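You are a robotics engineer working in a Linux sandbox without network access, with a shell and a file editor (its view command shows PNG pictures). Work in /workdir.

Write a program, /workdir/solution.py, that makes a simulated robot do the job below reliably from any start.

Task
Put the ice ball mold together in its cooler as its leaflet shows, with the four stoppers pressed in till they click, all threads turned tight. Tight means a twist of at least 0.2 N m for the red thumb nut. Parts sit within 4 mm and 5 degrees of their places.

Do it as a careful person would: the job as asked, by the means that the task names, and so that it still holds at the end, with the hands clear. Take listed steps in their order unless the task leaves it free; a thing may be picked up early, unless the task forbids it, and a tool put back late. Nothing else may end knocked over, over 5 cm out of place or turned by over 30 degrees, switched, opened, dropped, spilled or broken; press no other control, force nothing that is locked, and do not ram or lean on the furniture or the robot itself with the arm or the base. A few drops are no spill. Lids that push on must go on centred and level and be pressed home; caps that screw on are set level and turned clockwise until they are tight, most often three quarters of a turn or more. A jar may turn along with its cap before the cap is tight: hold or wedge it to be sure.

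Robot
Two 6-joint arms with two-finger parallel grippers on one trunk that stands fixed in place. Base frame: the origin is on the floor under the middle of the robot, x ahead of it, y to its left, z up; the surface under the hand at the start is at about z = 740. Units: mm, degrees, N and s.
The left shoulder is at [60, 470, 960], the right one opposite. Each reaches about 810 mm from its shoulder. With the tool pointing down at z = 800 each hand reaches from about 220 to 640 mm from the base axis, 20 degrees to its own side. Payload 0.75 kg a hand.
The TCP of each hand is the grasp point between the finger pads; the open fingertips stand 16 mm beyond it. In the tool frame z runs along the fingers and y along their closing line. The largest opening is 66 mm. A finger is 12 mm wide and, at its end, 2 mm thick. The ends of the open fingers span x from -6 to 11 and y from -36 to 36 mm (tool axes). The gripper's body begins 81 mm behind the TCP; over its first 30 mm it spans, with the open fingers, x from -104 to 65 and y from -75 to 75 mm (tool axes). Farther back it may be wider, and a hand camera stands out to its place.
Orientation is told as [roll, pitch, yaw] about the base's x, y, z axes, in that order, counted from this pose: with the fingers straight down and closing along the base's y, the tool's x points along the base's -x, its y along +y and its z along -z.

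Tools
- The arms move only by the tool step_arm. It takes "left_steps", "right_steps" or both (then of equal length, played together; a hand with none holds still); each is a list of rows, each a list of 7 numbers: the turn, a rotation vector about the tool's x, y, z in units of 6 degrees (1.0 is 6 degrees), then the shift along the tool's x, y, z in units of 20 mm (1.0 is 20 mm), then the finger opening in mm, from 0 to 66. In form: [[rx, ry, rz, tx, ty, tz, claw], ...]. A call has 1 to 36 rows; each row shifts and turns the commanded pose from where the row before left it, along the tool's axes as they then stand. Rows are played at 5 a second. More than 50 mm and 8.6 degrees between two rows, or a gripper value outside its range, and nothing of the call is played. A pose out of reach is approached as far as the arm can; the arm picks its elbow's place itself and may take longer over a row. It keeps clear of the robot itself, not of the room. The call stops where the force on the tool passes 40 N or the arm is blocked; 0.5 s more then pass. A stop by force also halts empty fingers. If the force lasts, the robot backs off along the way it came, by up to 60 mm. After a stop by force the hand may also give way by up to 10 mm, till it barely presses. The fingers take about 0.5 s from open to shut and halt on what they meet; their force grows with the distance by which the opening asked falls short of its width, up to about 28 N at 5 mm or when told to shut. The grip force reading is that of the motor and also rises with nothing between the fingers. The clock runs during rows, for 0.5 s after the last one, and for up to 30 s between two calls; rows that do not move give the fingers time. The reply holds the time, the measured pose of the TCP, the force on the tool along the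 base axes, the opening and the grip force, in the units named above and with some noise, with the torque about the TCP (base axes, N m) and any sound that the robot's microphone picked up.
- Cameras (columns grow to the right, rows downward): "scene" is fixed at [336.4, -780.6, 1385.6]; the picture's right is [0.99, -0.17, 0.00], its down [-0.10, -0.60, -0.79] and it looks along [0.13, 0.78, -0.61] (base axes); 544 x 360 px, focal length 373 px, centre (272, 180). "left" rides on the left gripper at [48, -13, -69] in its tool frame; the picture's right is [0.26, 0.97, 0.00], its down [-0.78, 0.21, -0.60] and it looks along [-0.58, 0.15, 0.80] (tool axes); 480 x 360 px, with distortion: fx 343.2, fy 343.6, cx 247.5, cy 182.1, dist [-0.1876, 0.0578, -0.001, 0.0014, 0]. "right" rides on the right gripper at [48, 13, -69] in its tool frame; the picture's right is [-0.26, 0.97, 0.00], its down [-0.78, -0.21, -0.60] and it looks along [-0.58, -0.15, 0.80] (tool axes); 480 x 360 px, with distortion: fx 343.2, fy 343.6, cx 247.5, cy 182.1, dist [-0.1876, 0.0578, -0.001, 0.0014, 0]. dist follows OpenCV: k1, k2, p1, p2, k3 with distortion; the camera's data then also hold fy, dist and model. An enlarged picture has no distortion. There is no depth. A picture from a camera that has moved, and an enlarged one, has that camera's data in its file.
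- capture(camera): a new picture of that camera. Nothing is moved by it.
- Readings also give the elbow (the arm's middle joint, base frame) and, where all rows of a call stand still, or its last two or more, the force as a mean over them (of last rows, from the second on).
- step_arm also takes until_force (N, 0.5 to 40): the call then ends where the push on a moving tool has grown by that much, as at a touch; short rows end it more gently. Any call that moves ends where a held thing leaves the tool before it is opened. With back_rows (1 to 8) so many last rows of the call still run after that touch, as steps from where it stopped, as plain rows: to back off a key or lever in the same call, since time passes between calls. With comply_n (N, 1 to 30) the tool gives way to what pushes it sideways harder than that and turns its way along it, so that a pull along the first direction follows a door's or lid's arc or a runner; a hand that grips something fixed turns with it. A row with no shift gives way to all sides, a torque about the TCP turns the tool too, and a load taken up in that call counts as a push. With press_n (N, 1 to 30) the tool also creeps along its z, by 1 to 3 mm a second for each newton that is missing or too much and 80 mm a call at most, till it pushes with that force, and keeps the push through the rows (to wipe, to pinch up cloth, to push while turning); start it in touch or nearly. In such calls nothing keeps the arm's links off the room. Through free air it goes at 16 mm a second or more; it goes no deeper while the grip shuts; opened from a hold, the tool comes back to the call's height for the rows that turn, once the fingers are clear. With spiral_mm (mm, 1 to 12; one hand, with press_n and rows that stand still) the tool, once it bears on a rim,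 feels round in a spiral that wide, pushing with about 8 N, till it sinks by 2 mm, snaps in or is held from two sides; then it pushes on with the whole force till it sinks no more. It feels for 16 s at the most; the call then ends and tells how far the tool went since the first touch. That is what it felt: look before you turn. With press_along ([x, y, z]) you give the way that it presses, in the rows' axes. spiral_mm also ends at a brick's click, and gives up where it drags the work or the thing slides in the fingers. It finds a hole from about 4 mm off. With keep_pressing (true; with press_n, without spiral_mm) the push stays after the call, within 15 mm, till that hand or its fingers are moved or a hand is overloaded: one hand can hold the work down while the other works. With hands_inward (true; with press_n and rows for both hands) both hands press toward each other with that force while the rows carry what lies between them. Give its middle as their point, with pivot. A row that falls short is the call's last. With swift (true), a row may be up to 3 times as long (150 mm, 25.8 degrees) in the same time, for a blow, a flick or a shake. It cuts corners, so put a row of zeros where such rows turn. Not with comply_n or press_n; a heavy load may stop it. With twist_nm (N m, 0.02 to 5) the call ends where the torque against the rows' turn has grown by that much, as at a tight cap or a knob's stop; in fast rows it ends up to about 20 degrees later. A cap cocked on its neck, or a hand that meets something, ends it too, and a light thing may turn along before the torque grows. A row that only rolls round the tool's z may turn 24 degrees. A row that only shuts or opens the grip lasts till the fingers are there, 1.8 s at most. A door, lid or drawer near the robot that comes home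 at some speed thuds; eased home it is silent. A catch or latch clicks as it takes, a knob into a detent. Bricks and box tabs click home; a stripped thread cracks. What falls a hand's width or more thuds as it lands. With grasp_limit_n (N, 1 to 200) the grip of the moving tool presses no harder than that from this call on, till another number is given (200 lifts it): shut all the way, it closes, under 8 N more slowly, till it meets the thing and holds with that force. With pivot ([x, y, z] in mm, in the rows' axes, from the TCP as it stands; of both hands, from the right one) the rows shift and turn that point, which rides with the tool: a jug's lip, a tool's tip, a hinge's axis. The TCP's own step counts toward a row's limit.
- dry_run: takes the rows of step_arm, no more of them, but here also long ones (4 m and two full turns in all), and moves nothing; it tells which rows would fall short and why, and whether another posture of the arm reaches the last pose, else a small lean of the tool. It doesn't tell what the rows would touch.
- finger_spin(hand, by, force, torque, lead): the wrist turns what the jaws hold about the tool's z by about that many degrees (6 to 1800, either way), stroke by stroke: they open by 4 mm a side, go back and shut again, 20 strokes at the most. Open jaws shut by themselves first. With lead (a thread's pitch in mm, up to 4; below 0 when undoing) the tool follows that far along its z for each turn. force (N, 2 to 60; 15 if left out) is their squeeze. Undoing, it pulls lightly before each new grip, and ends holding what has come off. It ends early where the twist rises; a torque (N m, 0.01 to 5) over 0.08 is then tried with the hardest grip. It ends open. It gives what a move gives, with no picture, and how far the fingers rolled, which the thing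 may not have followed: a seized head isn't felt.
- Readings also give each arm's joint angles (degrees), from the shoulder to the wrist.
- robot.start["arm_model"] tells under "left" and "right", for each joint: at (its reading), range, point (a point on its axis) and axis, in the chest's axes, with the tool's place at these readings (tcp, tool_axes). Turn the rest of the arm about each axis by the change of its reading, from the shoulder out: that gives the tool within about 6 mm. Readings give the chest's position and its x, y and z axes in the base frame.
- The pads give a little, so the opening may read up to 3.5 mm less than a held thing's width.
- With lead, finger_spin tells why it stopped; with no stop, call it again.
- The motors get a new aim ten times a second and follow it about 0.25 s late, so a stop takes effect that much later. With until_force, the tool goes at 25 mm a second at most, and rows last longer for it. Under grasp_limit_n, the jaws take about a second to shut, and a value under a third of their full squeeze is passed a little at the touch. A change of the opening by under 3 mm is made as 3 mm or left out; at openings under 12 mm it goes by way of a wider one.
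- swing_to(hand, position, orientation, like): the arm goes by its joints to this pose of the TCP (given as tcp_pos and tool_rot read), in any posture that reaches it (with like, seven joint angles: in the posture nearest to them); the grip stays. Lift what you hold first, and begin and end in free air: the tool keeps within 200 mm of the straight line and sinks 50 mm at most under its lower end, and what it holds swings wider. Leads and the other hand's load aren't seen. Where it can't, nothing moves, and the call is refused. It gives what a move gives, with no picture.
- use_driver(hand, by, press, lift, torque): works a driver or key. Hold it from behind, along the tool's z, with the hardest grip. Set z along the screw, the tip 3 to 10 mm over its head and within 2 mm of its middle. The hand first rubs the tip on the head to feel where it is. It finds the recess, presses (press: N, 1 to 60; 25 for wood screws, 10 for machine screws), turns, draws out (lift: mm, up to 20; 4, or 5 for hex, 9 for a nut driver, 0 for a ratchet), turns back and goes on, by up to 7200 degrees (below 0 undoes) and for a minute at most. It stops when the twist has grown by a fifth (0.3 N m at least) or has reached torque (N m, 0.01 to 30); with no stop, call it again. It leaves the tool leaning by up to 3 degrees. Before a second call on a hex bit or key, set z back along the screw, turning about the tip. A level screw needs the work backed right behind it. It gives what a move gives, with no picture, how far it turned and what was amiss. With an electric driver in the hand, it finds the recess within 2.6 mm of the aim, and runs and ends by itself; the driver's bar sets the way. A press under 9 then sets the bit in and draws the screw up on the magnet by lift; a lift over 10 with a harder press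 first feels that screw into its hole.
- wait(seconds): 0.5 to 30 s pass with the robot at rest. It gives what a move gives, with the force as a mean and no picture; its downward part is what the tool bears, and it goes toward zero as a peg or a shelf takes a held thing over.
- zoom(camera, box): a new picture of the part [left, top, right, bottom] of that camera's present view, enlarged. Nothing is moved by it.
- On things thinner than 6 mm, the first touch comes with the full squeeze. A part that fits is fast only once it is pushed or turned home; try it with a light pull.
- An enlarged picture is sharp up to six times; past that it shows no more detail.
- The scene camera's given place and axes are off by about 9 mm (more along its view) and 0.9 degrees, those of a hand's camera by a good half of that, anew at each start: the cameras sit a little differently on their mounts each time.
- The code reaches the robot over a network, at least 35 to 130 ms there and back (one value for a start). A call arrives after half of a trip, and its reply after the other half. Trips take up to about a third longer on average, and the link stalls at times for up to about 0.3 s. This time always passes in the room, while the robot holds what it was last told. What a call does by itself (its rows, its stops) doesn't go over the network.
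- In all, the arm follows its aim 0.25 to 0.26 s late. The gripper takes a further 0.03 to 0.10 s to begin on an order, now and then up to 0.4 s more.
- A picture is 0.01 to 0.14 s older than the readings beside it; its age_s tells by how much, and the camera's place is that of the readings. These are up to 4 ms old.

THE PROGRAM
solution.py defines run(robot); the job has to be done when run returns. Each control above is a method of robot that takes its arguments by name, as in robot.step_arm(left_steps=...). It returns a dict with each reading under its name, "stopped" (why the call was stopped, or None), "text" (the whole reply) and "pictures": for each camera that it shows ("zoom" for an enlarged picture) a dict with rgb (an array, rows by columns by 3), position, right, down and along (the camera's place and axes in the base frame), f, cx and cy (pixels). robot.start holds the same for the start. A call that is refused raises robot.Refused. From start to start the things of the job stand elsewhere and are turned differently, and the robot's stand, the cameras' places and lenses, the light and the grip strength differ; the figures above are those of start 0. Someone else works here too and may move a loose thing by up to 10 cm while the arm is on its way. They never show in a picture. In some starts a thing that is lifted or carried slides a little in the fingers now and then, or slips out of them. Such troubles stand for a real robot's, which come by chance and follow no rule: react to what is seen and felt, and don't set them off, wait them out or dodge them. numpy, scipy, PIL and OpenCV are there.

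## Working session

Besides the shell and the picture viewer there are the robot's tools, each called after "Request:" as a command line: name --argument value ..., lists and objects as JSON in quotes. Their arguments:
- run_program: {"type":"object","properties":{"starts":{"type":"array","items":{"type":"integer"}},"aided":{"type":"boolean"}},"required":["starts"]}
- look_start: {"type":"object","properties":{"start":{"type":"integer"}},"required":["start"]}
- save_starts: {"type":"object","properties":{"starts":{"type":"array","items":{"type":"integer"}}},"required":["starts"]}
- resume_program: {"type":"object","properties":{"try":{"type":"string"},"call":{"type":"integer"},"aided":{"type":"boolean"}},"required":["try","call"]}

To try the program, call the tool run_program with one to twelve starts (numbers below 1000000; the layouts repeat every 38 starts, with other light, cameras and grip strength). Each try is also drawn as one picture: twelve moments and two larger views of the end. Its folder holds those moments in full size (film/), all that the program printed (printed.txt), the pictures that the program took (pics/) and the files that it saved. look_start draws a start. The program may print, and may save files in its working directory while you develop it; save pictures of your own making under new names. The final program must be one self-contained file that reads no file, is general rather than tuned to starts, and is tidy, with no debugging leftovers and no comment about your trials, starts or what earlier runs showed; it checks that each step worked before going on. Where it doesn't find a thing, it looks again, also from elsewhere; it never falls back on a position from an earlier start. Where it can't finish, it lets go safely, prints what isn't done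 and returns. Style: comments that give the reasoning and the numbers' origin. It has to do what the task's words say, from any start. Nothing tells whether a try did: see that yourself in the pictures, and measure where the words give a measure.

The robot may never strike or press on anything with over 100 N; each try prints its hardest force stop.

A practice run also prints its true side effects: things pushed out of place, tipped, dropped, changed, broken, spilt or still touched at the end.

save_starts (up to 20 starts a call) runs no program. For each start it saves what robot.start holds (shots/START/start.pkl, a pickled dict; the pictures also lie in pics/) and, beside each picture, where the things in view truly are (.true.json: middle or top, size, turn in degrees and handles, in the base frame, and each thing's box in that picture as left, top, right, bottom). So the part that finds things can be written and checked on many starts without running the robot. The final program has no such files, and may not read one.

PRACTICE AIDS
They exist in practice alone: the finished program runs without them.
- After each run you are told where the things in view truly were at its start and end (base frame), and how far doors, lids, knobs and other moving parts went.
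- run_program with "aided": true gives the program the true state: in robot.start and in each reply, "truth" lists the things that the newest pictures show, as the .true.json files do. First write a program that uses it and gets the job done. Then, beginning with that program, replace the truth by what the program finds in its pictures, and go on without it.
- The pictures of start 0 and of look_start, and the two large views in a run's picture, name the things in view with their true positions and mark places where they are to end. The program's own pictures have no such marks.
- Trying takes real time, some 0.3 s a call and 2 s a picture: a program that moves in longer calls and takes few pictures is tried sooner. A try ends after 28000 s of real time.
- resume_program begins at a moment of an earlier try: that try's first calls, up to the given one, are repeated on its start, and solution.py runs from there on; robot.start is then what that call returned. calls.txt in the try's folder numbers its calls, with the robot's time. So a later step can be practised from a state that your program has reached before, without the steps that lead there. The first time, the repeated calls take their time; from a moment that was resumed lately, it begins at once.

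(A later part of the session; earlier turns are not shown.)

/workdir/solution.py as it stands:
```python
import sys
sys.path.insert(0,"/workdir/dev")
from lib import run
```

```bash
cd /workdir/dev; ls -la . src; cat build.sh; wc -l src/*.py
```

```text
.:
total 42660
drwxr-xr-x 5 agent agent     4096 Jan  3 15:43 .
drwxr-xr-x 7 agent agent     4096 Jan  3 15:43 ..
-rw-r--r-- 1 agent agent     1264 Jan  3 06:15 D.json
drwxr-xr-x 2 agent agent     4096 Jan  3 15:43 __pycache__
-rw-r--r-- 1 agent agent    65423 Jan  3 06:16 ba0.pkl
-rw-r--r-- 1 agent agent    66955 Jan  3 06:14 ba1.pkl
-rw-r--r-- 1 agent agent    65776 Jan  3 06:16 ba34.pkl
-rw-r--r-- 1 agent agent    66788 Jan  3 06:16 ba8.pkl
-rw-r--r-- 1 agent agent     1607 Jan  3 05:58 base0.py
-rw-r--r-- 1 agent agent      237 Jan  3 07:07 build.sh
-rw-r--r-- 1 agent agent    63013 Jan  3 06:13 cams0.pkl
-rw-r--r-- 1 agent agent    63013 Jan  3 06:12 cams1.pkl
-rw-r--r-- 1 agent agent    63013 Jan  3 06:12 cams34.pkl
-rw-r--r-- 1 agent agent    63013 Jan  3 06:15 cams8.pkl
-rw-r--r-- 1 agent agent     2600 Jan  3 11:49 dbg.py
-rw-r--r-- 1 agent agent     2151 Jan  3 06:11 dims.py
-rw-r--r-- 1 agent agent     1595 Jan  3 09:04 e1.py
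-rw-r--r-- 1 agent agent     2889 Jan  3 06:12 e2.py
-rw-r--r-- 1 agent agent     1750 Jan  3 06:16 e3.py
-rw-r--r-- 1 agent agent     1003 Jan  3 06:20 e4.py
-rw-r--r-- 1 agent agent      854 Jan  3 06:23 e5.py
-rw-r--r-- 1 agent agent      976 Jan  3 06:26 e6.py
-rw-r--r-- 1 agent agent     1535 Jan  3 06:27 e7.py
-rw-r--r-- 1 agent agent     2144 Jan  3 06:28 e8.py
-rw-r--r-- 1 agent agent     2225 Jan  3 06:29 e9.py
-rw-r--r-- 1 agent agent      278 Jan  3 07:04 ed.py
-rw-r--r-- 1 agent agent     1570 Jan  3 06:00 exp_common.py
-rw-r--r-- 1 agent agent 35748074 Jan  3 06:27 fing.pkl
-rw-r--r-- 1 agent agent     3901 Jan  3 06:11 fit0.py
-rw-r--r-- 1 agent agent  2379687 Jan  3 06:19 kin.pkl
-rw-r--r-- 1 agent agent   101550 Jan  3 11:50 lib.py
-rw-r--r-- 1 agent agent     6003 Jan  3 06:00 lib0.py
-rw-r--r-- 1 agent agent    16810 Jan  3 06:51 lib1.py
-rw-r--r-- 1 agent agent     1371 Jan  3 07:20 mock.py
-rw-r--r-- 1 agent agent  4687514 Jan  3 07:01 mos.pkl
-rw-r--r-- 1 agent agent       37 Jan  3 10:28 resume.txt
-rw-r--r-- 1 agent agent     2497 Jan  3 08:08 shim.py
-rw-r--r-- 1 agent agent     1888 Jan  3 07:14 show.py
drwxr-xr-x 2 agent agent     4096 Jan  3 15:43 src
-rw-r--r-- 1 agent agent     1065 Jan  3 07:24 t.py
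-rw-r--r-- 1 agent agent     1276 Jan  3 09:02 t10.py
-rw-r--r-- 1 agent agent      388 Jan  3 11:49 t11.py
-rw-r--r-- 1 agent agent      580 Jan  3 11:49 t12.py
-rw-r--r-- 1 agent agent      268 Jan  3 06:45 t2.py
-rw-r--r-- 1 agent agent     1459 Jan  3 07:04 t3.py
-rw-r--r-- 1 agent agent      710 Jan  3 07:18 t4.py
-rw-r--r-- 1 agent agent      791 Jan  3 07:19 t5.py
-rw-r--r-- 1 agent agent      698 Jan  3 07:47 t6.py
-rw-r--r-- 1 agent agent      550 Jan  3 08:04 t7.py
-rw-r--r-- 1 agent agent     2770 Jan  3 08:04 t8.py
-rw-r--r-- 1 agent agent     1498 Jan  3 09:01 t9.py
-rw-r--r-- 1 agent agent     1011 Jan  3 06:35 util.py
drwxr-xr-x 2 agent agent     4096 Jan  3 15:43 v
-rw-r--r-- 1 agent agent     1775 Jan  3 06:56 x1.py
-rw-r--r-- 1 agent agent      660 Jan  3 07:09 x2.py
-rw-r--r-- 1 agent agent     1021 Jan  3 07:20 x3.py
-rw-r--r-- 1 agent agent     1062 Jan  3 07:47 x4.py
-rw-r--r-- 1 agent agent     2894 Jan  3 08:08 x5.py
-rw-r--r-- 1 agent agent     4299 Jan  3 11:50 x6.py
-rw-r--r-- 1 agent agent      987 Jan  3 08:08 xc.py

src:
total 124
drwxr-xr-x 2 agent agent  4096 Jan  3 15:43 .
drwxr-xr-x 5 agent agent  4096 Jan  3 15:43 ..
-rw-r--r-- 1 agent agent   245 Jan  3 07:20 00_head.py
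-rw-r--r-- 1 agent agent  2167 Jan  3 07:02 10_geom.py
-rw-r--r-- 1 agent agent  2868 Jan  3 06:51 20_kin.py
-rw-r--r-- 1 agent agent  6844 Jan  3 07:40 30_shape.py
-rw-r--r-- 1 agent agent  6199 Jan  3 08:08 35_kinds.py
-rw-r--r-- 1 agent agent 17180 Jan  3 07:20 40_view.py
-rw-r--r-- 1 agent agent 18122 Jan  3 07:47 50_world.py
-rw-r--r-- 1 agent agent 12896 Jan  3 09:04 60_arm.py
-rw-r--r-- 1 agent agent  6563 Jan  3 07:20 70_survey.py
-rw-r--r-- 1 agent agent  6719 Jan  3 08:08 80_plan.py
-rw-r--r-- 1 agent agent  6649 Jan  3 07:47 85_handle.py
-rw-r--r-- 1 agent agent  5702 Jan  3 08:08 90_job.py
# usage: build.sh [experiment.py]; dev solution.py is a stub that imports dev/lib.py
cd /workdir/dev; cat src/*.py dbg.py shim.py $1 > lib.py
printf 'import sys\nsys.path.insert(0,"/workdir/dev")\nfrom lib import run\n' > ../solution.py
   10 src/00_head.py
   94 src/10_geom.py
   62 src/20_kin.py
  133 src/30_shape.py
  133 src/35_kinds.py
  304 src/40_view.py
  379 src/50_world.py
  276 src/60_arm.py
  127 src/70_survey.py
  136 src/80_plan.py
  142 src/85_handle.py
  131 src/90_job.py
 1927 total
```

```bash
cd /workdir/dev; cat src/00_head.py src/10_geom.py src/20_kin.py src/30_shape.py src/35_kinds.py
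```

```text
"""Puts the ice ball mold together in its cooler."""

from collections import namedtuple
from functools import cached_property, lru_cache
from itertools import product

import cv2
import numpy as np
from scipy.spatial.transform import Rotation

# ----------------------------------------------------------------------------
# Poses. All are 4x4 matrices; lengths are in mm and angles in degrees.
# ----------------------------------------------------------------------------

RAD = np.pi / 180
UP = np.array([0.0, 0.0, 1.0])
norm = np.linalg.norm


def pose(position=(0, 0, 0), rotvec=(0, 0, 0)):
    T = np.eye(4)
    T[:3, :3] = cv2.Rodrigues(np.asarray(rotvec, float) * RAD)[0]
    T[:3, 3] = position
    return T


def frame(x, y, z, origin=(0, 0, 0)):
    T = np.eye(4)
    T[:3] = np.column_stack([x, y, z, origin])
    return T


def rot_x(angle):
    return pose(rotvec=(angle, 0, 0))


def rot_y(angle):
    return pose(rotvec=(0, angle, 0))


def rot_z(angle):
    return pose(rotvec=(0, 0, angle))


def inv(T):
    out = np.eye(4)
    out[:3, :3] = T[:3, :3].T
    out[:3, 3] = -T[:3, :3].T @ T[:3, 3]
    return out


def apply(T, points):
    return np.asarray(points, float) @ T[:3, :3].T + T[:3, 3]


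def rotvec_of(T):
    return Rotation.from_matrix(T[:3, :3]).as_rotvec() / RAD


def nudged(T, step):
    """T shifted by step[:3] and turned about its own origin by step[3:], in outer axes."""
    out = pose(rotvec=step[3:]) @ T
    out[:3, 3] = T[:3, 3] + step[:3]
    return out


def difference(A, B):
    """The step for which nudged(B, step) is A."""
    return np.concatenate([A[:3, 3] - B[:3, 3], rotvec_of(A @ inv(B))])


def carried(offset):
    """The matrix that retells a small step about one point as the step of a point at offset."""
    out = np.eye(6)
    out[:3, 3:] = np.cross(np.eye(3), offset).T * RAD
    return out


def turned(T):
    """The matrix that retells a small step in T's axes in the outer axes."""
    return np.kron(np.eye(2), T[:3, :3])


def raised(T, height):
    return pose((0, 0, height)) @ T


def unit(v):
    return v / np.maximum(norm(v, axis=-1, keepdims=True), 1e-9)


def wrap(angle, period=360.0):
    return (angle + period / 2) % period - period / 2


def heading(v):
    return np.arctan2(v[1], v[0]) / RAD


def lean_of(T):
    """The angle between a pose's z axis and the vertical."""
    return np.arccos(np.clip(T[2, 2], -1, 1)) / RAD


# ----------------------------------------------------------------------------
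# The arm. Lengths and ranges are those of robot.start["arm_model"]; the left
# arm's waist and roll joints count the other way round.
# ----------------------------------------------------------------------------

SIDE = {"left": 1, "right": -1}
SHOULDER = {hand: np.array([60.0, 470.0 * s, 960.0]) for hand, s in SIDE.items()}
UPPER_ARM, ELBOW_CRANK, FOREARM, WRIST_TO_TCP = 305.85, 11.23, 300.0, 199.8
JOINT_LOW = np.array([-175.0, -104.0, 2.0, -175.0, -105.0, -175.0])
JOINT_HIGH = np.array([175.0, 70.0, 178.0, 175.0, 126.0, 175.0])
JOINT_AXIS = (2, 1, 1, 0, 1, 0)
FINGERS_DOWN = rot_y(180)
LINKS = (np.eye(4), rot_y(ELBOW_CRANK - 90), pose((UPPER_ARM, 0, 0), (0, -ELBOW_CRANK, 0)),
         pose((FOREARM, 0, 0)), np.eye(4), np.eye(4))
FLANGE = pose((WRIST_TO_TCP, 0, 0), (0, 90, 0))


def forward(hand, q):
    """The tool's pose and its Jacobian (mm and degrees for each degree of a joint)."""
    T = pose(SHOULDER[hand])
    axes, points = np.zeros((6, 3)), np.zeros((6, 3))
    for j, (link, axis) in enumerate(zip(LINKS, JOINT_AXIS)):
        T = T @ link @ pose(rotvec=np.eye(3)[axis] * q[j])
        axes[j], points[j] = T[:3, axis], T[:3, 3]
    T = T @ FLANGE
    return T, np.vstack([np.cross(axes, T[:3, 3] - points).T * RAD, axes.T])


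def weight_torques(q, T, J):
    """N m about each joint, with the arm's mass lumped at the elbow, the wrist and the TCP."""
    elbow = UPPER_ARM * np.sin((q[1] + ELBOW_CRANK) * RAD) * np.eye(6)[1]
    wrist = -(carried(-WRIST_TO_TCP * T[:3, 2]) @ J)[2] / RAD
    return 9.81e-3 * (0.8 * elbow + 0.82 * wrist - 0.36 * J[2] / RAD)


def wrist_of(hand, T):
    """From the shoulder to the point where the three wrist axes meet."""
    return T[:3, 3] - WRIST_TO_TCP * T[:3, 2] - SHOULDER[hand]


def inverse(hand, T):
    """Joint angles with the elbow up and the wrist bent down; a stretched arm if too far."""
    w = wrist_of(hand, T)
    d = min(norm(w), UPPER_ARM + FOREARM - 1e-6)
    bend = np.arccos((d * d - UPPER_ARM ** 2 - FOREARM ** 2) / (2 * UPPER_ARM * FOREARM))
    rise = np.arctan2(w[2], norm(w[:2])) + np.arcsin(FOREARM * np.sin(bend) / d)
    q = [heading(w), 90 - rise / RAD - ELBOW_CRANK, bend / RAD + ELBOW_CRANK]
    W = inv(rot_z(q[0]) @ rot_y(q[1] + q[2] - 90)) @ T @ inv(FLANGE)
    return np.array(q + [np.arctan2(W[1, 0], -W[2, 0]) / RAD,
                         np.arccos(np.clip(W[0, 0], -1, 1)) / RAD,
                         np.arctan2(W[0, 1], W[0, 2]) / RAD])


def tool_pose(position, azimuth, lean=0.0, roll=0.0):
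    """Fingers down, their tips leaning toward the azimuth, then rolled about their own axis."""
    return pose(position) @ rot_z(azimuth) @ rot_y(-lean) @ FINGERS_DOWN @ rot_z(roll)


def bearing(hand, position):
    return heading(np.asarray(position)[:2] - SHOULDER[hand][:2])


# ----------------------------------------------------------------------------
# Solid models. Every part is a few profiles swept round a circle or a
# rectangle, and is the same when mirrored in x or in y.
# ----------------------------------------------------------------------------


class Sweep:
    """A profile of (radius, height) corners, given anticlockwise round the material.

    With `longer` it is swept round a rectangle whose half sides are radius + longer and
    radius. The profile's two ends make no edges. A bore takes material away instead.
    """

    CELL, MARGIN = 0.25, 20.0

    def __init__(self, profile, longer=None, at=(0, 0), bore=False):
        self.profile = np.array(profile, float)
        self.longer, self.at, self.bore = longer, np.array(at, float), bore
        size = ((self.profile.max(0) + 2 * self.MARGIN) / self.CELL).astype(int)
        corners = np.round((self.profile + self.MARGIN) / self.CELL).astype(np.int32)
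        corners[self.profile[:, 0] == 0, 0] = 0
        inside = cv2.fillPoly(np.zeros(size[::-1], np.uint8), [corners], 1)
        self.field = self.CELL * (cv2.distanceTransform(1 - inside, cv2.DIST_L2, 5)
                                  - cv2.distanceTransform(inside, cv2.DIST_L2, 5))

    def radius_of(self, points):
        x, y = np.abs(points[..., 0]) - self.at[0], np.abs(points[..., 1]) - self.at[1]
        return np.sqrt(x * x + y * y) if self.longer is None else np.maximum(x - self.longer, y)

    def distance(self, points):
        r = self.radius_of(points)
        if self.bore:
            return self.profile[1, 0] - r
        rows, cols = self.field.shape
        col = np.clip((r + self.MARGIN) / self.CELL + 0.5, 0, cols - 1)
        row = np.clip((points[..., 2] + self.MARGIN) / self.CELL + 0.5, 0, rows - 1)
        return self.field[row.astype(int), col.astype(int)]

    def outline(self, radius):
        """Points round the sweep at one radius, their outward directions and their spacing."""
        if self.longer is None:
            angle = np.arange(72) * 5 * RAD
            out = np.column_stack([np.cos(angle), np.sin(angle), 0 * angle])
            return radius * out, out, radius * 5 * RAD
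        half = np.array([radius + self.longer, radius, 0])
        points, outs = [], []
        for out in np.array([(1, 0, 0), (0, 1, 0), (-1, 0, 0), (0, -1, 0)], float):
            along = np.cross(UP, out)
            n = int(max(abs(along @ half) - 2.5, 0) / 1.5)
            points += [out * half + along * 1.5 * k for k in range(-n, n + 1)]
            outs += [out] * (2 * n + 1)
        return np.array(points), np.array(outs), 1.5

    def edges(self):
        """Rows of point, direction, the normals of the two faces that meet there, and length."""
        def rows(point, direction, one, other, length):
            columns = np.broadcast_arrays(point, direction, one, other)
            return np.column_stack(list(columns) + [np.full(len(columns[0]), length)])

        found = []
        slope = unit(np.diff(self.profile, axis=0))
        for k, (radius, height) in enumerate(self.profile[1:-1]):
            points, out, spacing = self.outline(radius)
            one, other = (out * dz - UP * dr for dr, dz in slope[k:k + 2])
            found.append(rows(points + UP * height, np.cross(UP, out), one, other, spacing))
        sides = 72 if self.longer is None else 4
        angle = np.arange(sides) * 2 * np.pi / sides
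        out = np.column_stack([np.cos(angle), np.sin(angle), 0 * angle])
        nxt = np.roll(out, -1, axis=0)
        corner = unit(out + nxt) if self.longer is None else out + nxt
        for a, b, (dr, dz) in zip(self.profile, self.profile[1:], slope):
            n = int(norm(b - a) / 1.5) if abs(dz) > 0.2 else 0
            for k in range(n):
                radius, height = a + (b - a) * (k + 0.5) / n
                points = corner * (radius + np.array([self.longer or 0, 0, 0])) + UP * height
                found.append(rows(points, unit(corner * dr + UP * dz), out * dz - UP * dr,
                                  nxt * dz - UP * dr, norm(b - a) / n))
        found = np.vstack(found)
        places = sorted({(sx * self.at[0], sy * self.at[1]) for sx in (1, -1) for sy in (1, -1)})
        return np.vstack([found + np.r_[place, np.zeros(11)] for place in places])


class Shape:
    """A part's solid: its distance field, and its edges as a camera sees them.

    A soft part in a grip is narrower along its y, by the factor `squash`.
    """

    def __init__(self, *sweeps, squash=1.0):
        self.sweeps, self.scale = sweeps, np.array([1, squash, 1])
        edges = np.vstack([sweep.edges() for sweep in sweeps])
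        point, direction, one, other = np.split(edges[:, :12], 4, axis=1)
        self.point, self.direction = point * self.scale, unit(direction * self.scale)
        self.one, self.other = unit(one / self.scale), unit(other / self.scale)
        self.length = edges[:, 12]
        self.outward = unit(self.one + self.other)
        self.sharp = np.sum(self.one * self.other, axis=1) < 0.8
        self.height = self.point[:, 2].max()
        self.bounds = np.array([self.point.min(axis=0) - 1, self.point.max(axis=0) + 1])
        self.middle = UP * self.height / 2
        self.reach = norm(self.point - self.middle, axis=1).max()

    def distance(self, points):
        """Signed distance of points from the solid, true up to about 20 mm."""
        d, points = np.full(points.shape[:-1], np.inf), points / self.scale
        for sweep in self.sweeps:
            d = (np.maximum if sweep.bore else np.minimum)(d, sweep.distance(points))
        return d

    def hides(self, points, eye, margin=0.0):
        """Which points have this solid between them and the eye, by marching along the rays."""
        ray = unit(eye - points) + 1e-9
        walls = (self.bounds[:, None] - points) / ray
        begin = np.maximum(walls.min(axis=0).max(axis=1), 0)
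        end = walls.max(axis=0).min(axis=1)
        near = np.flatnonzero(end > begin)
        hidden = np.zeros(len(points), bool)
        if len(near):
            counts = ((end - begin)[near] / 1.2).astype(int) + 1
            which = np.repeat(near, counts)
            steps = 1.2 * (np.arange(len(which)) - np.repeat(np.cumsum(counts) - counts, counts))
            marched = points[which] + ray[which] * (begin[which] + steps)[:, None]
            hidden[which[self.distance(marched) < margin]] = True
        return hidden

    def facing(self, eye):
        """Edges that show from the eye unless something hides them, and which are outlines."""
        one = np.sum((eye - self.point) * self.one, axis=1) > 0
        other = np.sum((eye - self.point) * self.other, axis=1) > 0
        index = np.flatnonzero((one != other) | (one & other & self.sharp))
        return index, (one != other)[index]


# ----------------------------------------------------------------------------
# The kit. Sizes were measured in the cameras' pictures. A part's origin is the
# middle of its underside, and its x axis runs along its tab or through its rods.
# ----------------------------------------------------------------------------

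TABLE, BOARD, TRUNK_FRONT = 740.0, 8.0, 130.0
MOLD_AT, ROD_AT = (34.0, 34.0), (61.0, 0.0)


class Kind:
    """A sort of thing. It looks the same after a turn by `period`, which is 0 if it is round.

    `rests` are the ways it can lie, each as its tilt and its origin's height over the ground.
    """

    def __init__(self, name, colour, period, *sweeps, rests=((0, 0),)):
        self.name, self.colour, self.period, self.rests = name, colour, period, rests
        self.shape = Shape(*sweeps)
        self.body = sweeps[0]
        radii, heights = self.body.profile.T
        self.radius = radii.max()
        self.levels = heights[radii == self.radius]

    def __repr__(self):
        return self.name


def block(radius, bottom, top, longer=None, at=(0, 0)):
    return Sweep([(0, bottom), (radius, bottom), (radius, top), (0, top)], longer, at)


def bore(radius, top, at):
    return Sweep([(radius + 1, top), (radius, top), (radius, 0), (radius + 1, 0)], None, at, True)


COOLER = Kind("cooler", "teal", 90,
              Sweep([(0, 0), (85, 0), (85, 48), (75.3, 48), (75.3, 56), (72.3, 56), (72.3, 10),
                     (0, 10)], 0))
PAN = Kind("water pan", "white", 180,
           Sweep([(0, 0), (67.7, 0), (70, 1), (71, 3.3), (71, 30), (69, 30), (69, 3), (0, 3)], 0),
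           block(5.6, 3, 28.4, 14))
CARRIER = Kind("carrier", "grey", 180,
               block(71, 0, 6, 0), bore(18.6, 6, MOLD_AT),
               Sweep([(0, 6), (7, 6), (7, 39), (6, 40), (0, 40)]),
               Sweep([(0, 6), (3, 6), (3, 81), (2, 82), (0, 82)], at=ROD_AT))
CUP = Kind("cup", "blue", 0,
           Sweep([(0, 0), (18, 0), (18, 5), (28, 5), (28, 29), (24.4, 29), (23.6, 36), (21.4, 36),
                  (20, 28), (15, 21), (8, 16), (0, 14.5)]),
           rests=((0, 0), (20, 0), (90, 28), (180, 36)))
DOME = Kind("dome", "white", 0,
            Sweep([(0, 0), (28, 0), (28, 18.3), (26, 23), (23.4, 28), (18.8, 31), (8, 31), (8, 44),
                   (7, 45), (5, 45), (4.1, 44), (4.1, 30)]),
            rests=((0, 0), (12, 0), (90, 28)))
PLATE = Kind("clamp plate", "black", 180,
             block(50, 0, 5.4, 20), bore(9.2, 5.4, MOLD_AT), bore(4, 5.4, ROD_AT),
             block(5.7, 5.4, 25, 11.3))
NUT = Kind("thumb nut", "red", 0,
           Sweep([(3.3, 0), (7.3, 0), (7.3, 5.7), (13, 5.7), (13, 15.3), (3.3, 15.3), (3.3, 0.1)]),
           rests=((0, 0), (90, 13), (180, 15.3)))
STOPPER = Kind("stopper", "orange", 0,
               Sweep([(0, 0), (3.1, 0), (3.9, 0.8), (3.9, 9), (6.5, 9), (8, 10.5), (8, 21.5),
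                      (6.5, 23), (0, 23)]),
               rests=((0, 2), (90, 8), (180, 23)))
HOOD = Kind("hood", "teal", 90,
            Sweep([(0, 86), (76, 86), (76, 0), (85, 0), (85, 95.2), (0, 95.2)], 0),
            Sweep([(0, 95.2), (8.6, 95.2), (8.6, 104), (15.7, 106), (15.7, 118), (13.7, 120),
                   (0, 120)]))
SMALL_BOARD = Kind("small board", "wood", 180, block(120, 0, BOARD, 15))
LARGE_BOARD = Kind("large board", "wood", 180, block(160, 0, BOARD, 20))
SOCKET = Kind("socket", "wood", 0, Sweep([(0, 0), (9, 0), (9, 10), (4.5, 10), (4.5, 2), (0, 2)]))
BOARDS = (SMALL_BOARD, LARGE_BOARD)
LARGE_PARTS, MOLD_HALVES, SMALL_PARTS = (COOLER, HOOD, PAN, CARRIER, PLATE), (CUP, DOME), (NUT, STOPPER)
PARTS = LARGE_PARTS + MOLD_HALVES + SMALL_PARTS
KIT = {COOLER: 1, PAN: 1, CARRIER: 1, PLATE: 1, HOOD: 1, CUP: 4, DOME: 4, NUT: 2, STOPPER: 4,
       SMALL_BOARD: 1, LARGE_BOARD: 1, SOCKET: 4}


# ----------------------------------------------------------------------------
# The gripper, in tool axes. The fingers are wedges whose tips toe in a little.
# ----------------------------------------------------------------------------

FINGERTIP, WIDE_OPEN = 16.0, 66.0
PADS = np.array([3.0, 0.0, 11.0])


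def finger_point(gap, side, back, across, out):
    """`back` mm behind the tip; `across` runs from 0 to 1 along x, `out` from pad to back."""
    x = (1 - across) * (-1.1 - 0.355 * back) + across * (8.8 + 0.2 * back)
    y = gap / 2 + (1 - out) * 0.1 * back + out * (2 + 0.435 * back)
    return np.array([x, side * y, FINGERTIP - back])


def box_skin(*spans):
    """Points about 12 mm apart on a box."""
    grid = np.array(list(product(*(np.linspace(a, b, int((b - a) / 12) + 2) for a, b in spans))))
    return grid[((grid == grid.min(0)) | (grid == grid.max(0))).any(axis=1)]


@lru_cache(maxsize=None)
def finger_skin(gap, side):
    rim = [(a, o) for a in np.linspace(0, 1, 5) for o in (0, 1)] + [(0, 0.5), (1, 0.5)]
    return np.array([finger_point(gap, side, back, across, out) for across, out in rim
                     for back in (0, 3, 6, 10, 15, 20, 26, 33, 41, 50, 60, 70, 82)])


# The fingers' rail, a bracket behind it, the hand's camera and the wrist, each 5 mm oversize.
HAND_BODY = (box_skin((-33, 41), (-80, 80), (-106, -76)), box_skin((-117, -20), (-27, 27), (-150, -90)),
             box_skin((25, 70), (-35, 35), (-105, -55)), box_skin((-35, 35), (-40, 40), (-230, -106)))


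class FingerEdges:
    """The edges that outline both fingertips in the hand's own camera; used like a Shape."""

    middle = UP * FINGERTIP

    def __init__(self, gap):
        ends = [((2, 0, 0), (26, 0, 0), (-1, 0, 0)), ((2, 1, 1), (26, 1, 1), (1, 1, 0)),
                ((0, 0.15, 0), (0, 0.85, 0), (0, -1, 0))]
        rows = []
        for side, (a, b, out) in product((1, -1), ends):
            a, b = finger_point(gap, side, *a), finger_point(gap, side, *b)
            rows += [np.r_[point, unit(b - a), np.multiply(out, (1, side, 1))]
                     for point in np.linspace(a, b, int(norm(b - a)))]
        self.point, self.direction, self.outward = np.split(np.array(rows), 3, axis=1)
        self.length = np.ones(len(rows))

    def facing(self, eye):
        return np.arange(len(self.point)), self.length > 0

    def hides(self, points, eye):
        return np.zeros(len(points), bool)
```

```bash
cd /workdir/dev; cat src/40_view.py
```

```text
# ----------------------------------------------------------------------------
# Pictures. Colour tells roughly where a thing is; its edges tell exactly.
# ----------------------------------------------------------------------------


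def ramp(value, none, full):
    return np.clip((value - none) / (full - none), 0, 1)


class View:
    """One picture without distortion. Points are given in the camera's axes."""

    def __init__(self, picture):
        self.f = picture["f"]
        self.centre = np.array([picture["cx"], picture["cy"]]) - 0.5
        self.image = cv2.GaussianBlur(np.asarray(picture["rgb"], np.float32), (0, 0), 0.7)
        self.size = np.array(self.image.shape[1::-1])
        self.clear = np.zeros(self.image.shape[:2], np.uint8)
        self.clear[4:-4, 4:-4] = 1
        self.clear[max(int(self.centre[1] + 0.44 * self.f), 0):] = 0   # the camera's own housing

    def project(self, points):
        return self.f * points[..., :2] / np.maximum(points[..., 2:], 1.0) + self.centre

    def cover(self, points, margin):
        """Blanks out what a convex body hides, and `margin` pixels round it."""
        points = points[points[:, 2] > 5]
        if len(points) > 2:
            hull = cv2.convexHull(np.clip(self.project(points), -2e4, 2e4).astype(np.int32))
            cv2.fillConvexPoly(self.clear, hull, 0)
            cv2.polylines(self.clear, [hull], True, 0, 2 * int(margin) + 1)

    @staticmethod
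    def sample(layer, pixels, how=cv2.INTER_LINEAR):
        grid = np.clip(pixels, -2e4, 2e4).astype(np.float32)
        if grid.ndim == 3:
            return cv2.remap(layer, grid, None, how, borderMode=cv2.BORDER_REPLICATE)
        return View.sample(layer, grid[None], how)[0] if len(grid) else layer[0, :0]

    @cached_property
    def colours(self):
        """For each colour, how much each pixel looks like it (0 to 1).

        The limits are log ratios to green, which shade and exposure leave alone. They lie
        midway between the kit's colours and the wood's, which is at about 0.27 and -0.32.
        """
        log = np.log(cv2.GaussianBlur(self.image, (0, 0), 0.7) + 8)
        light, red, blue = log[..., 1], log[..., 0] - log[..., 1], log[..., 2] - log[..., 1]
        warm = red - blue
        wood = (abs(red - 0.27) < 0.2) & (abs(blue + 0.34) < 0.2) & (warm > 0.3) & (light > 4.3)
        enough = wood.mean() > 0.05
        bright = light - (np.median(light[wood]) if enough else 5.0)
        wood_warm = np.clip(np.median(warm[wood]), 0.48, 0.75) if enough else 0.7
        neutral = ramp(warm - wood_warm, -0.22, -0.34) * ramp(red, -0.2, -0.1)
        teal = ramp(red, -0.04, -0.14) * ramp(blue, -0.2, -0.1) * ramp(blue, 0.26, 0.18)
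        return {"teal": teal,
                "blue": ramp(red, -0.1, -0.2) * ramp(blue, 0.14, 0.24),
                "red": ramp(red, 0.38, 0.52) * ramp(red + blue, 0.15, 0.35),
                "orange": (ramp(warm + 0.3 * ramp(self.image[..., 0], 235, 252), 0.85, 1.1)
                           * ramp(red + blue, 0.3, 0.1) * ramp(bright + red, -0.9, -0.5)),
                "white": neutral * ramp(bright, -0.3, 0.05),
                "grey": neutral * ramp(bright, -0.7, -0.4) * ramp(bright, 0.55, 0.25),
                "black": ramp(warm, 0.6, 0.4) * ramp(red, -0.2, -0.1) * ramp(bright, -0.05, -0.35),
                "wood": np.float32((abs(red - 0.22) < 0.24) & (abs(blue + 0.34) < 0.26) & (warm > 0.2))}

    @cached_property
    def grain(self):
        """Edge directions as doubled angles, so that light-to-dark and dark-to-light agree."""
        dx, dy = (cv2.Sobel(self.image, -1, *order) / 8 for order in ((1, 0), (0, 1)))
        xx, yy, xy = (np.einsum("ijk,ijk->ij", a, b) for a, b in ((dx, dx), (dy, dy), (dx, dy)))
        weight = self.clear / (xx + yy + 100)
        return cv2.GaussianBlur(np.dstack([(xx - yy) * weight, 2 * xy * weight]), (0, 0), 2)

    def best_shift(self, pixels, normals, colour, reach):
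        """The shift within reach that lays an outline on edges with the colour just inside."""
        keep = np.linspace(0, len(pixels) - 1, min(len(pixels), 80)).astype(int)
        pixels, normals = pixels[keep], normals[keep]
        steps = np.linspace(-reach, reach, 2 * min(int(reach / 2) + 1, 20) + 1)
        shifts = np.dstack(np.meshgrid(steps, steps)).reshape(-1, 2)
        moved = pixels + shifts[:, None]
        nx, ny = normals.T
        score = np.einsum("ijk,kj->i", self.sample(self.grain, moved), [nx * nx - ny * ny, 2 * nx * ny])
        inside, outside = (self.sample(self.colours[colour], moved + d * normals) for d in (-3, 3))
        score += 0.1 * ((inside - outside) * self.sample(self.clear, moved)).sum(axis=1)
        return shifts[np.argmax(score / len(pixels) - 0.02 * (norm(shifts, axis=1) / reach) ** 2)]

    def edges_across(self, pixels, normals, reach):
        """The four strongest edges within reach along each normal: offsets and weights."""
        steps = np.arange(-reach - 1, reach + 1.01, 0.5)
        lines = pixels[:, None] + steps[:, None] * normals[:, None]
        along = normals[:, None, ::-1] * (1, -1)
        profile = sum(self.sample(self.image, lines + a * along, cv2.INTER_CUBIC)
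                      for a in (-1.5, 0, 1.5)) / 3
        slope = norm(profile[:, 2:] - profile[:, :-2], axis=2)
        before, here, after = slope[:, :-2], slope[:, 1:-1], slope[:, 2:]
        peak = (here > before) & (here >= after)
        offset = steps[2:-2] + peak * (before - after) / np.minimum(before - 2 * here + after, -1e-6) / 4
        # A slope of 5 grey levels a pixel is about twice the cameras' grain.
        weight = peak * here ** 2 / (here ** 2 + 25) * here / (slope.max(1, keepdims=True) + 1e-6)
        best = np.argsort(-weight, axis=1)[:, :4]
        return np.take_along_axis(offset, best, 1), np.take_along_axis(weight, best, 1)


# The part of the table that the hands can get at, as spans of x and y.
WORKSPACE = ((230, 800), (-650, 650))


def likely_places(glance, kind, ground):
    """Poses, best first, where a picture shows a kind's colour in the shape of its footprint.

    The colour is laid onto the levels of the body's bottom and top: only the footprint has it
    on both.
    """
    view, cell = glance.view, min(kind.radius / 4, 4.0)
    xs, ys = (np.arange(low, high, cell) for low, high in WORKSPACE)
    layer = view.clear * (view.colours[kind.colour] - 0.5)
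    levels = [np.mean(kind.levels)] if kind in SMALL_PARTS else kind.levels
    carved = np.min([view.sample(layer, glance.grid(xs, ys, ground + z)) for z in levels], axis=0)
    yaws = np.arange(0, 180 if kind.body.longer else 90, 6) if kind.period else [0]
    scores = np.array([cv2.filter2D(carved, -1, footprint(kind, yaw, cell),
                                    borderType=cv2.BORDER_CONSTANT) for yaw in yaws])
    best, places = scores.max(axis=0), []
    while best.max() > (0.1 if kind in SMALL_PARTS else 0.3) and len(places) < 2 * KIT[kind] + 1:
        i, j = np.unravel_index(best.argmax(), best.shape)
        places.append(pose((xs[i], ys[j], ground), UP * yaws[scores[:, i, j].argmax()]))
        cv2.circle(best, (int(j), int(i)), int(1.6 * kind.radius / cell), 0, -1)
    return places


def likely_board(glances, kind, near):
    """A board's pose within 60 mm of a point, roughly square to the table.

    It is only a little lighter than the table, so its rim is summed over all pictures.
    """
    cell, half = 2.0, int(kind.shape.reach / 2)
    xs, ys = (centre + cell * np.arange(-half - 30, half + 31) for centre in near[:2])
    total = count = 0.0
    for glance in glances:
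        view, pixels = glance.view, glance.grid(xs, ys, TABLE + BOARD)
        bare = cv2.erode(view.sample(view.clear * view.colours["wood"], pixels), np.ones((5, 5)))
        light = np.log(view.sample(view.image, pixels)[..., 1] + 8)
        total, count = total + bare * np.tanh(np.array(np.gradient(light)) / 0.06), count + bare
    slopes, yaws, scores = np.float32(total / (count + 1)), np.arange(80, 100.1, 0.5), []
    x, y = np.mgrid[-half:half + 1, -half:half + 1] * cell
    for yaw in yaws:
        beyond = kind.body.radius_of(apply(rot_z(-yaw), np.dstack([x, y, 0 * x]))) - kind.radius
        rim = np.float32(np.gradient(ramp(beyond, 1, -1)))
        scores.append(sum(cv2.matchTemplate(a, b, cv2.TM_CCORR) for a, b in zip(slopes, rim)))
    k, i, j = np.unravel_index(np.argmax(scores), np.shape(scores))
    return pose((xs[i + half], ys[j + half], TABLE), UP * yaws[k])


@lru_cache(maxsize=None)
def footprint(kind, yaw, cell):
    """A filter that gives the mean over a footprint less the mean over a band round it."""
    n = int((kind.shape.reach + 16) / cell) if kind.period else int(kind.radius / cell) + 3
    x, y = np.mgrid[-n:n + 1, -n:n + 1] * cell
    points = apply(rot_z(-yaw), np.dstack([x, y, 0 * x]))
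    beyond = kind.body.radius_of(points) - kind.radius
    inside, band = beyond <= 0, beyond <= 3 * cell
    for sweep in kind.shape.sweeps:
        if sweep.bore:
            inside &= sweep.distance(points) < 0
    band &= ~inside
    inside &= beyond > -40
    return (inside / inside.sum() - band / band.sum()).astype(np.float32)


class Sighting:
    """A solid's pose before the camera, found by laying its edges on those of the picture.

    `spread` is the covariance of the guess, and `others` are the solids that may hide this
    one. Afterwards `share` is how much of the outline is in view and `extent` the same in
    pixels, `support` how much of that lies on edges, `fill` how much of it has the colour
    inside, and `information` the inverse covariance that the picture alone gives to `step`,
    the way from the guess to `pose`.
    """

    def __init__(self, view, shape, colour, guess, spread, others=(), within=np.inf,
                 first_reach=12):
        self.view, self.shape, self.colour, self.others = view, shape, colour, others
        self.pose, self.step, self.information = guess, np.zeros(6), np.zeros((6, 6))
        self.extent = self.share = self.support = self.fill = self.surprise = 0.0
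        self.searched = False
        if not self._choose_edges():
            return
        pixels, normals, J = self._lay_out()
        reach = 3 * np.sqrt(np.mean(np.sum(J @ spread * J, axis=1)))
        scale = view.f / norm(apply(guess, shape.middle))
        if reach > max(6, 3 * scale):
            self.searched = True
            middle = np.repeat([apply(guess, shape.point[self.index].mean(axis=0))], 2, axis=0)
            M = self._jacobian(middle, np.eye(2))
            gain = spread @ M.T @ np.linalg.inv(M @ spread @ M.T + np.eye(2))
            self.step = gain @ view.best_shift(pixels[self.outline], normals[self.outline],
                                               colour, min(reach, 90, within * scale))
            reach = 2 * np.sqrt(np.mean(np.sum(J @ (spread - gain @ M @ spread) * J, axis=1)))
        # The models are true to about 0.25 mm, and an edge is found to about 0.6 pixels.
        self.blur = max(0.6, 0.25 * scale)
        stiffness = np.linalg.inv(spread)
        reach = np.clip(reach, 5 * self.blur, max(first_reach, 15 * self.blur))
        for reach in np.geomspace(reach, 3 * self.blur, 2 + int(reach / self.blur / 7)):
            self.pose = nudged(guess, self.step)
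            if norm(difference(self.pose, self.chosen_at)) > 3 and not self._choose_edges():
                return
            self._improve(stiffness, reach)
        self.pose = nudged(guess, self.step)
        self.surprise = self.step @ stiffness @ self.step
        self._judge()

    def _choose_edges(self):
        """Spreads points over the edges that are in view; tells whether there are enough."""
        view, shape, T = self.view, self.shape, self.pose
        eye = inv(T)[:3, 3]
        index, outline = shape.facing(eye)
        points = apply(T, shape.point[index])
        sideways = norm(np.cross(shape.direction[index], unit(shape.point[index] - eye)), axis=1)
        run = np.cumsum(shape.length[index] * sideways * view.f / norm(points, axis=1))
        shown = view.sample(view.clear, view.project(points)) * (points[:, 2] > 20) > 0
        spacing = max(2.5, np.diff(run, prepend=0)[shown].sum() / 250, run[-1] / 800)
        keep = np.flatnonzero(np.diff(run // spacing, prepend=0))
        keep = keep[~shape.hides(shape.point[index[keep]] + 0.5 * shape.outward[index[keep]], eye)]
        whole = outline[keep].sum()
        keep = keep[shown[keep]]
        for other, back in self.others:
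            if len(keep):
                keep = keep[~other.hides(apply(back, points[keep] - 2 * unit(points[keep])), back[:3, 3])]
        self.index, self.outline, self.spacing, self.chosen_at = index[keep], outline[keep], spacing, T
        self.share = self.outline.sum() / whole if self.outline.sum() >= 10 else 0.0
        self.extent = self.share * whole * spacing
        return self.share > 0

    def _jacobian(self, points, normals):
        """How far each point's picture moves along its normal for a step of the pose."""
        slant = -np.sum(normals * points[:, :2], axis=1) / points[:, 2]
        shift = self.view.f / points[:, 2:] * np.column_stack([normals, slant])
        return np.hstack([shift, np.cross(points - self.pose[:3, 3], shift) * RAD])

    def _lay_out(self):
        points = apply(self.pose, self.shape.point[self.index])
        pixels = self.view.project(points)
        along, out = (self.view.project(points + 0.1 * way[self.index] @ self.pose[:3, :3].T) - pixels
                      for way in (self.shape.direction, self.shape.outward))
        normals = unit(along)[:, ::-1] * (1, -1)
        normals[np.sum(normals * out, axis=1) < 0] *= -1
        return pixels, normals, self._jacobian(points, normals)

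    def _improve(self, stiffness, reach):
        """Least squares in which each point's pull is shared out among the edges near it."""
        pixels, normals, J = self._lay_out()
        offsets, weights = self.view.edges_across(pixels, normals, reach)
        if reach > 4 * self.blur:
            inside = pixels[:, None] + (offsets[..., None] - 2.5) * normals[:, None]
            coloured = self.view.sample(self.view.colours[self.colour], inside)
            weights *= np.where(self.outline[:, None], 0.3 + 0.7 * coloured, 0.4)
        else:
            # Where the model's edges run close together, a picture's edge is the nearer one's.
            apart = pixels - pixels[:, None]
            across = np.einsum("ijk,ik->ij", apart, normals)
            beside = ((np.square(apart).sum(axis=2) - across ** 2 < (0.7 * self.spacing) ** 2)
                      & (abs(normals @ normals.T) > 0.9))
            for side in (1, -1):
                nearest = np.where(beside & (side * across > 0.8), side * across, 99).min(axis=1)
                weights *= ramp(nearest[:, None] / 2 - side * offsets, -0.3, 0.3)
        offsets += (J @ self.step)[:, None]
        for width in np.geomspace(reach / 2, max(reach / 5, self.blur), 6):
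            miss = offsets - (J @ self.step)[:, None]
            pull = weights * np.exp(-0.5 * (miss / width) ** 2)
            # Neighbouring points err together, so about four of them count as one.
            pull /= (pull.sum(axis=1, keepdims=True) + 0.1) * 4 * width * self.blur
            self.information = J.T @ (J * pull.sum(axis=1, keepdims=True))
            self.step = self.step + np.linalg.solve(
                self.information + stiffness, J.T @ (pull * miss).sum(axis=1) - stiffness @ self.step)

    def _judge(self):
        view = self.view
        pixels, normals, _ = self._lay_out()
        offsets, weights = view.edges_across(pixels, normals, 3 * self.blur)
        self.match = (weights * np.exp(-0.5 * (offsets / (1.5 * self.blur)) ** 2)).max(axis=1)
        # An outline that has the thing itself behind it may not show at all.
        eye = inv(self.pose)[:3, 3]
        beside = (self.shape.point + self.shape.outward)[self.index]
        backed = self.shape.hides(beside + 200 * unit(beside - eye), eye)
        counts = self.outline * np.where(backed, 0.1, 1)
        self.support = np.average(self.match, weights=counts)
        inside = pixels - (2 + self.blur) * normals
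        self.fill = np.average(view.sample(view.colours[self.colour], inside), weights=counts)

    def merit(self):
        """How much edge and colour this pose explains, to compare it with others of the same solid."""
        if not self.share:
            return -np.inf
        view = self.view
        corners = view.project(apply(self.pose, self.shape.point[::7]))
        low, high = corners.min(axis=0), corners.max(axis=0)
        pixels = low + (high - low) * (np.mgrid[:24, :24].reshape(2, -1).T + 0.5) / 24
        far = 2000 * np.column_stack([(pixels - view.centre) / view.f, np.ones(len(pixels))])
        back = inv(self.pose)
        pixels = pixels[self.shape.hides(apply(back, far), back[:3, 3])]
        area = np.sum((2 * view.sample(view.colours[self.colour], pixels) - 1)
                      * view.sample(view.clear, pixels)) * np.prod(high - low) / 24 ** 2
        return np.sum(self.match - 0.4) * self.spacing + 8 * np.sqrt(max(area, 0))
```

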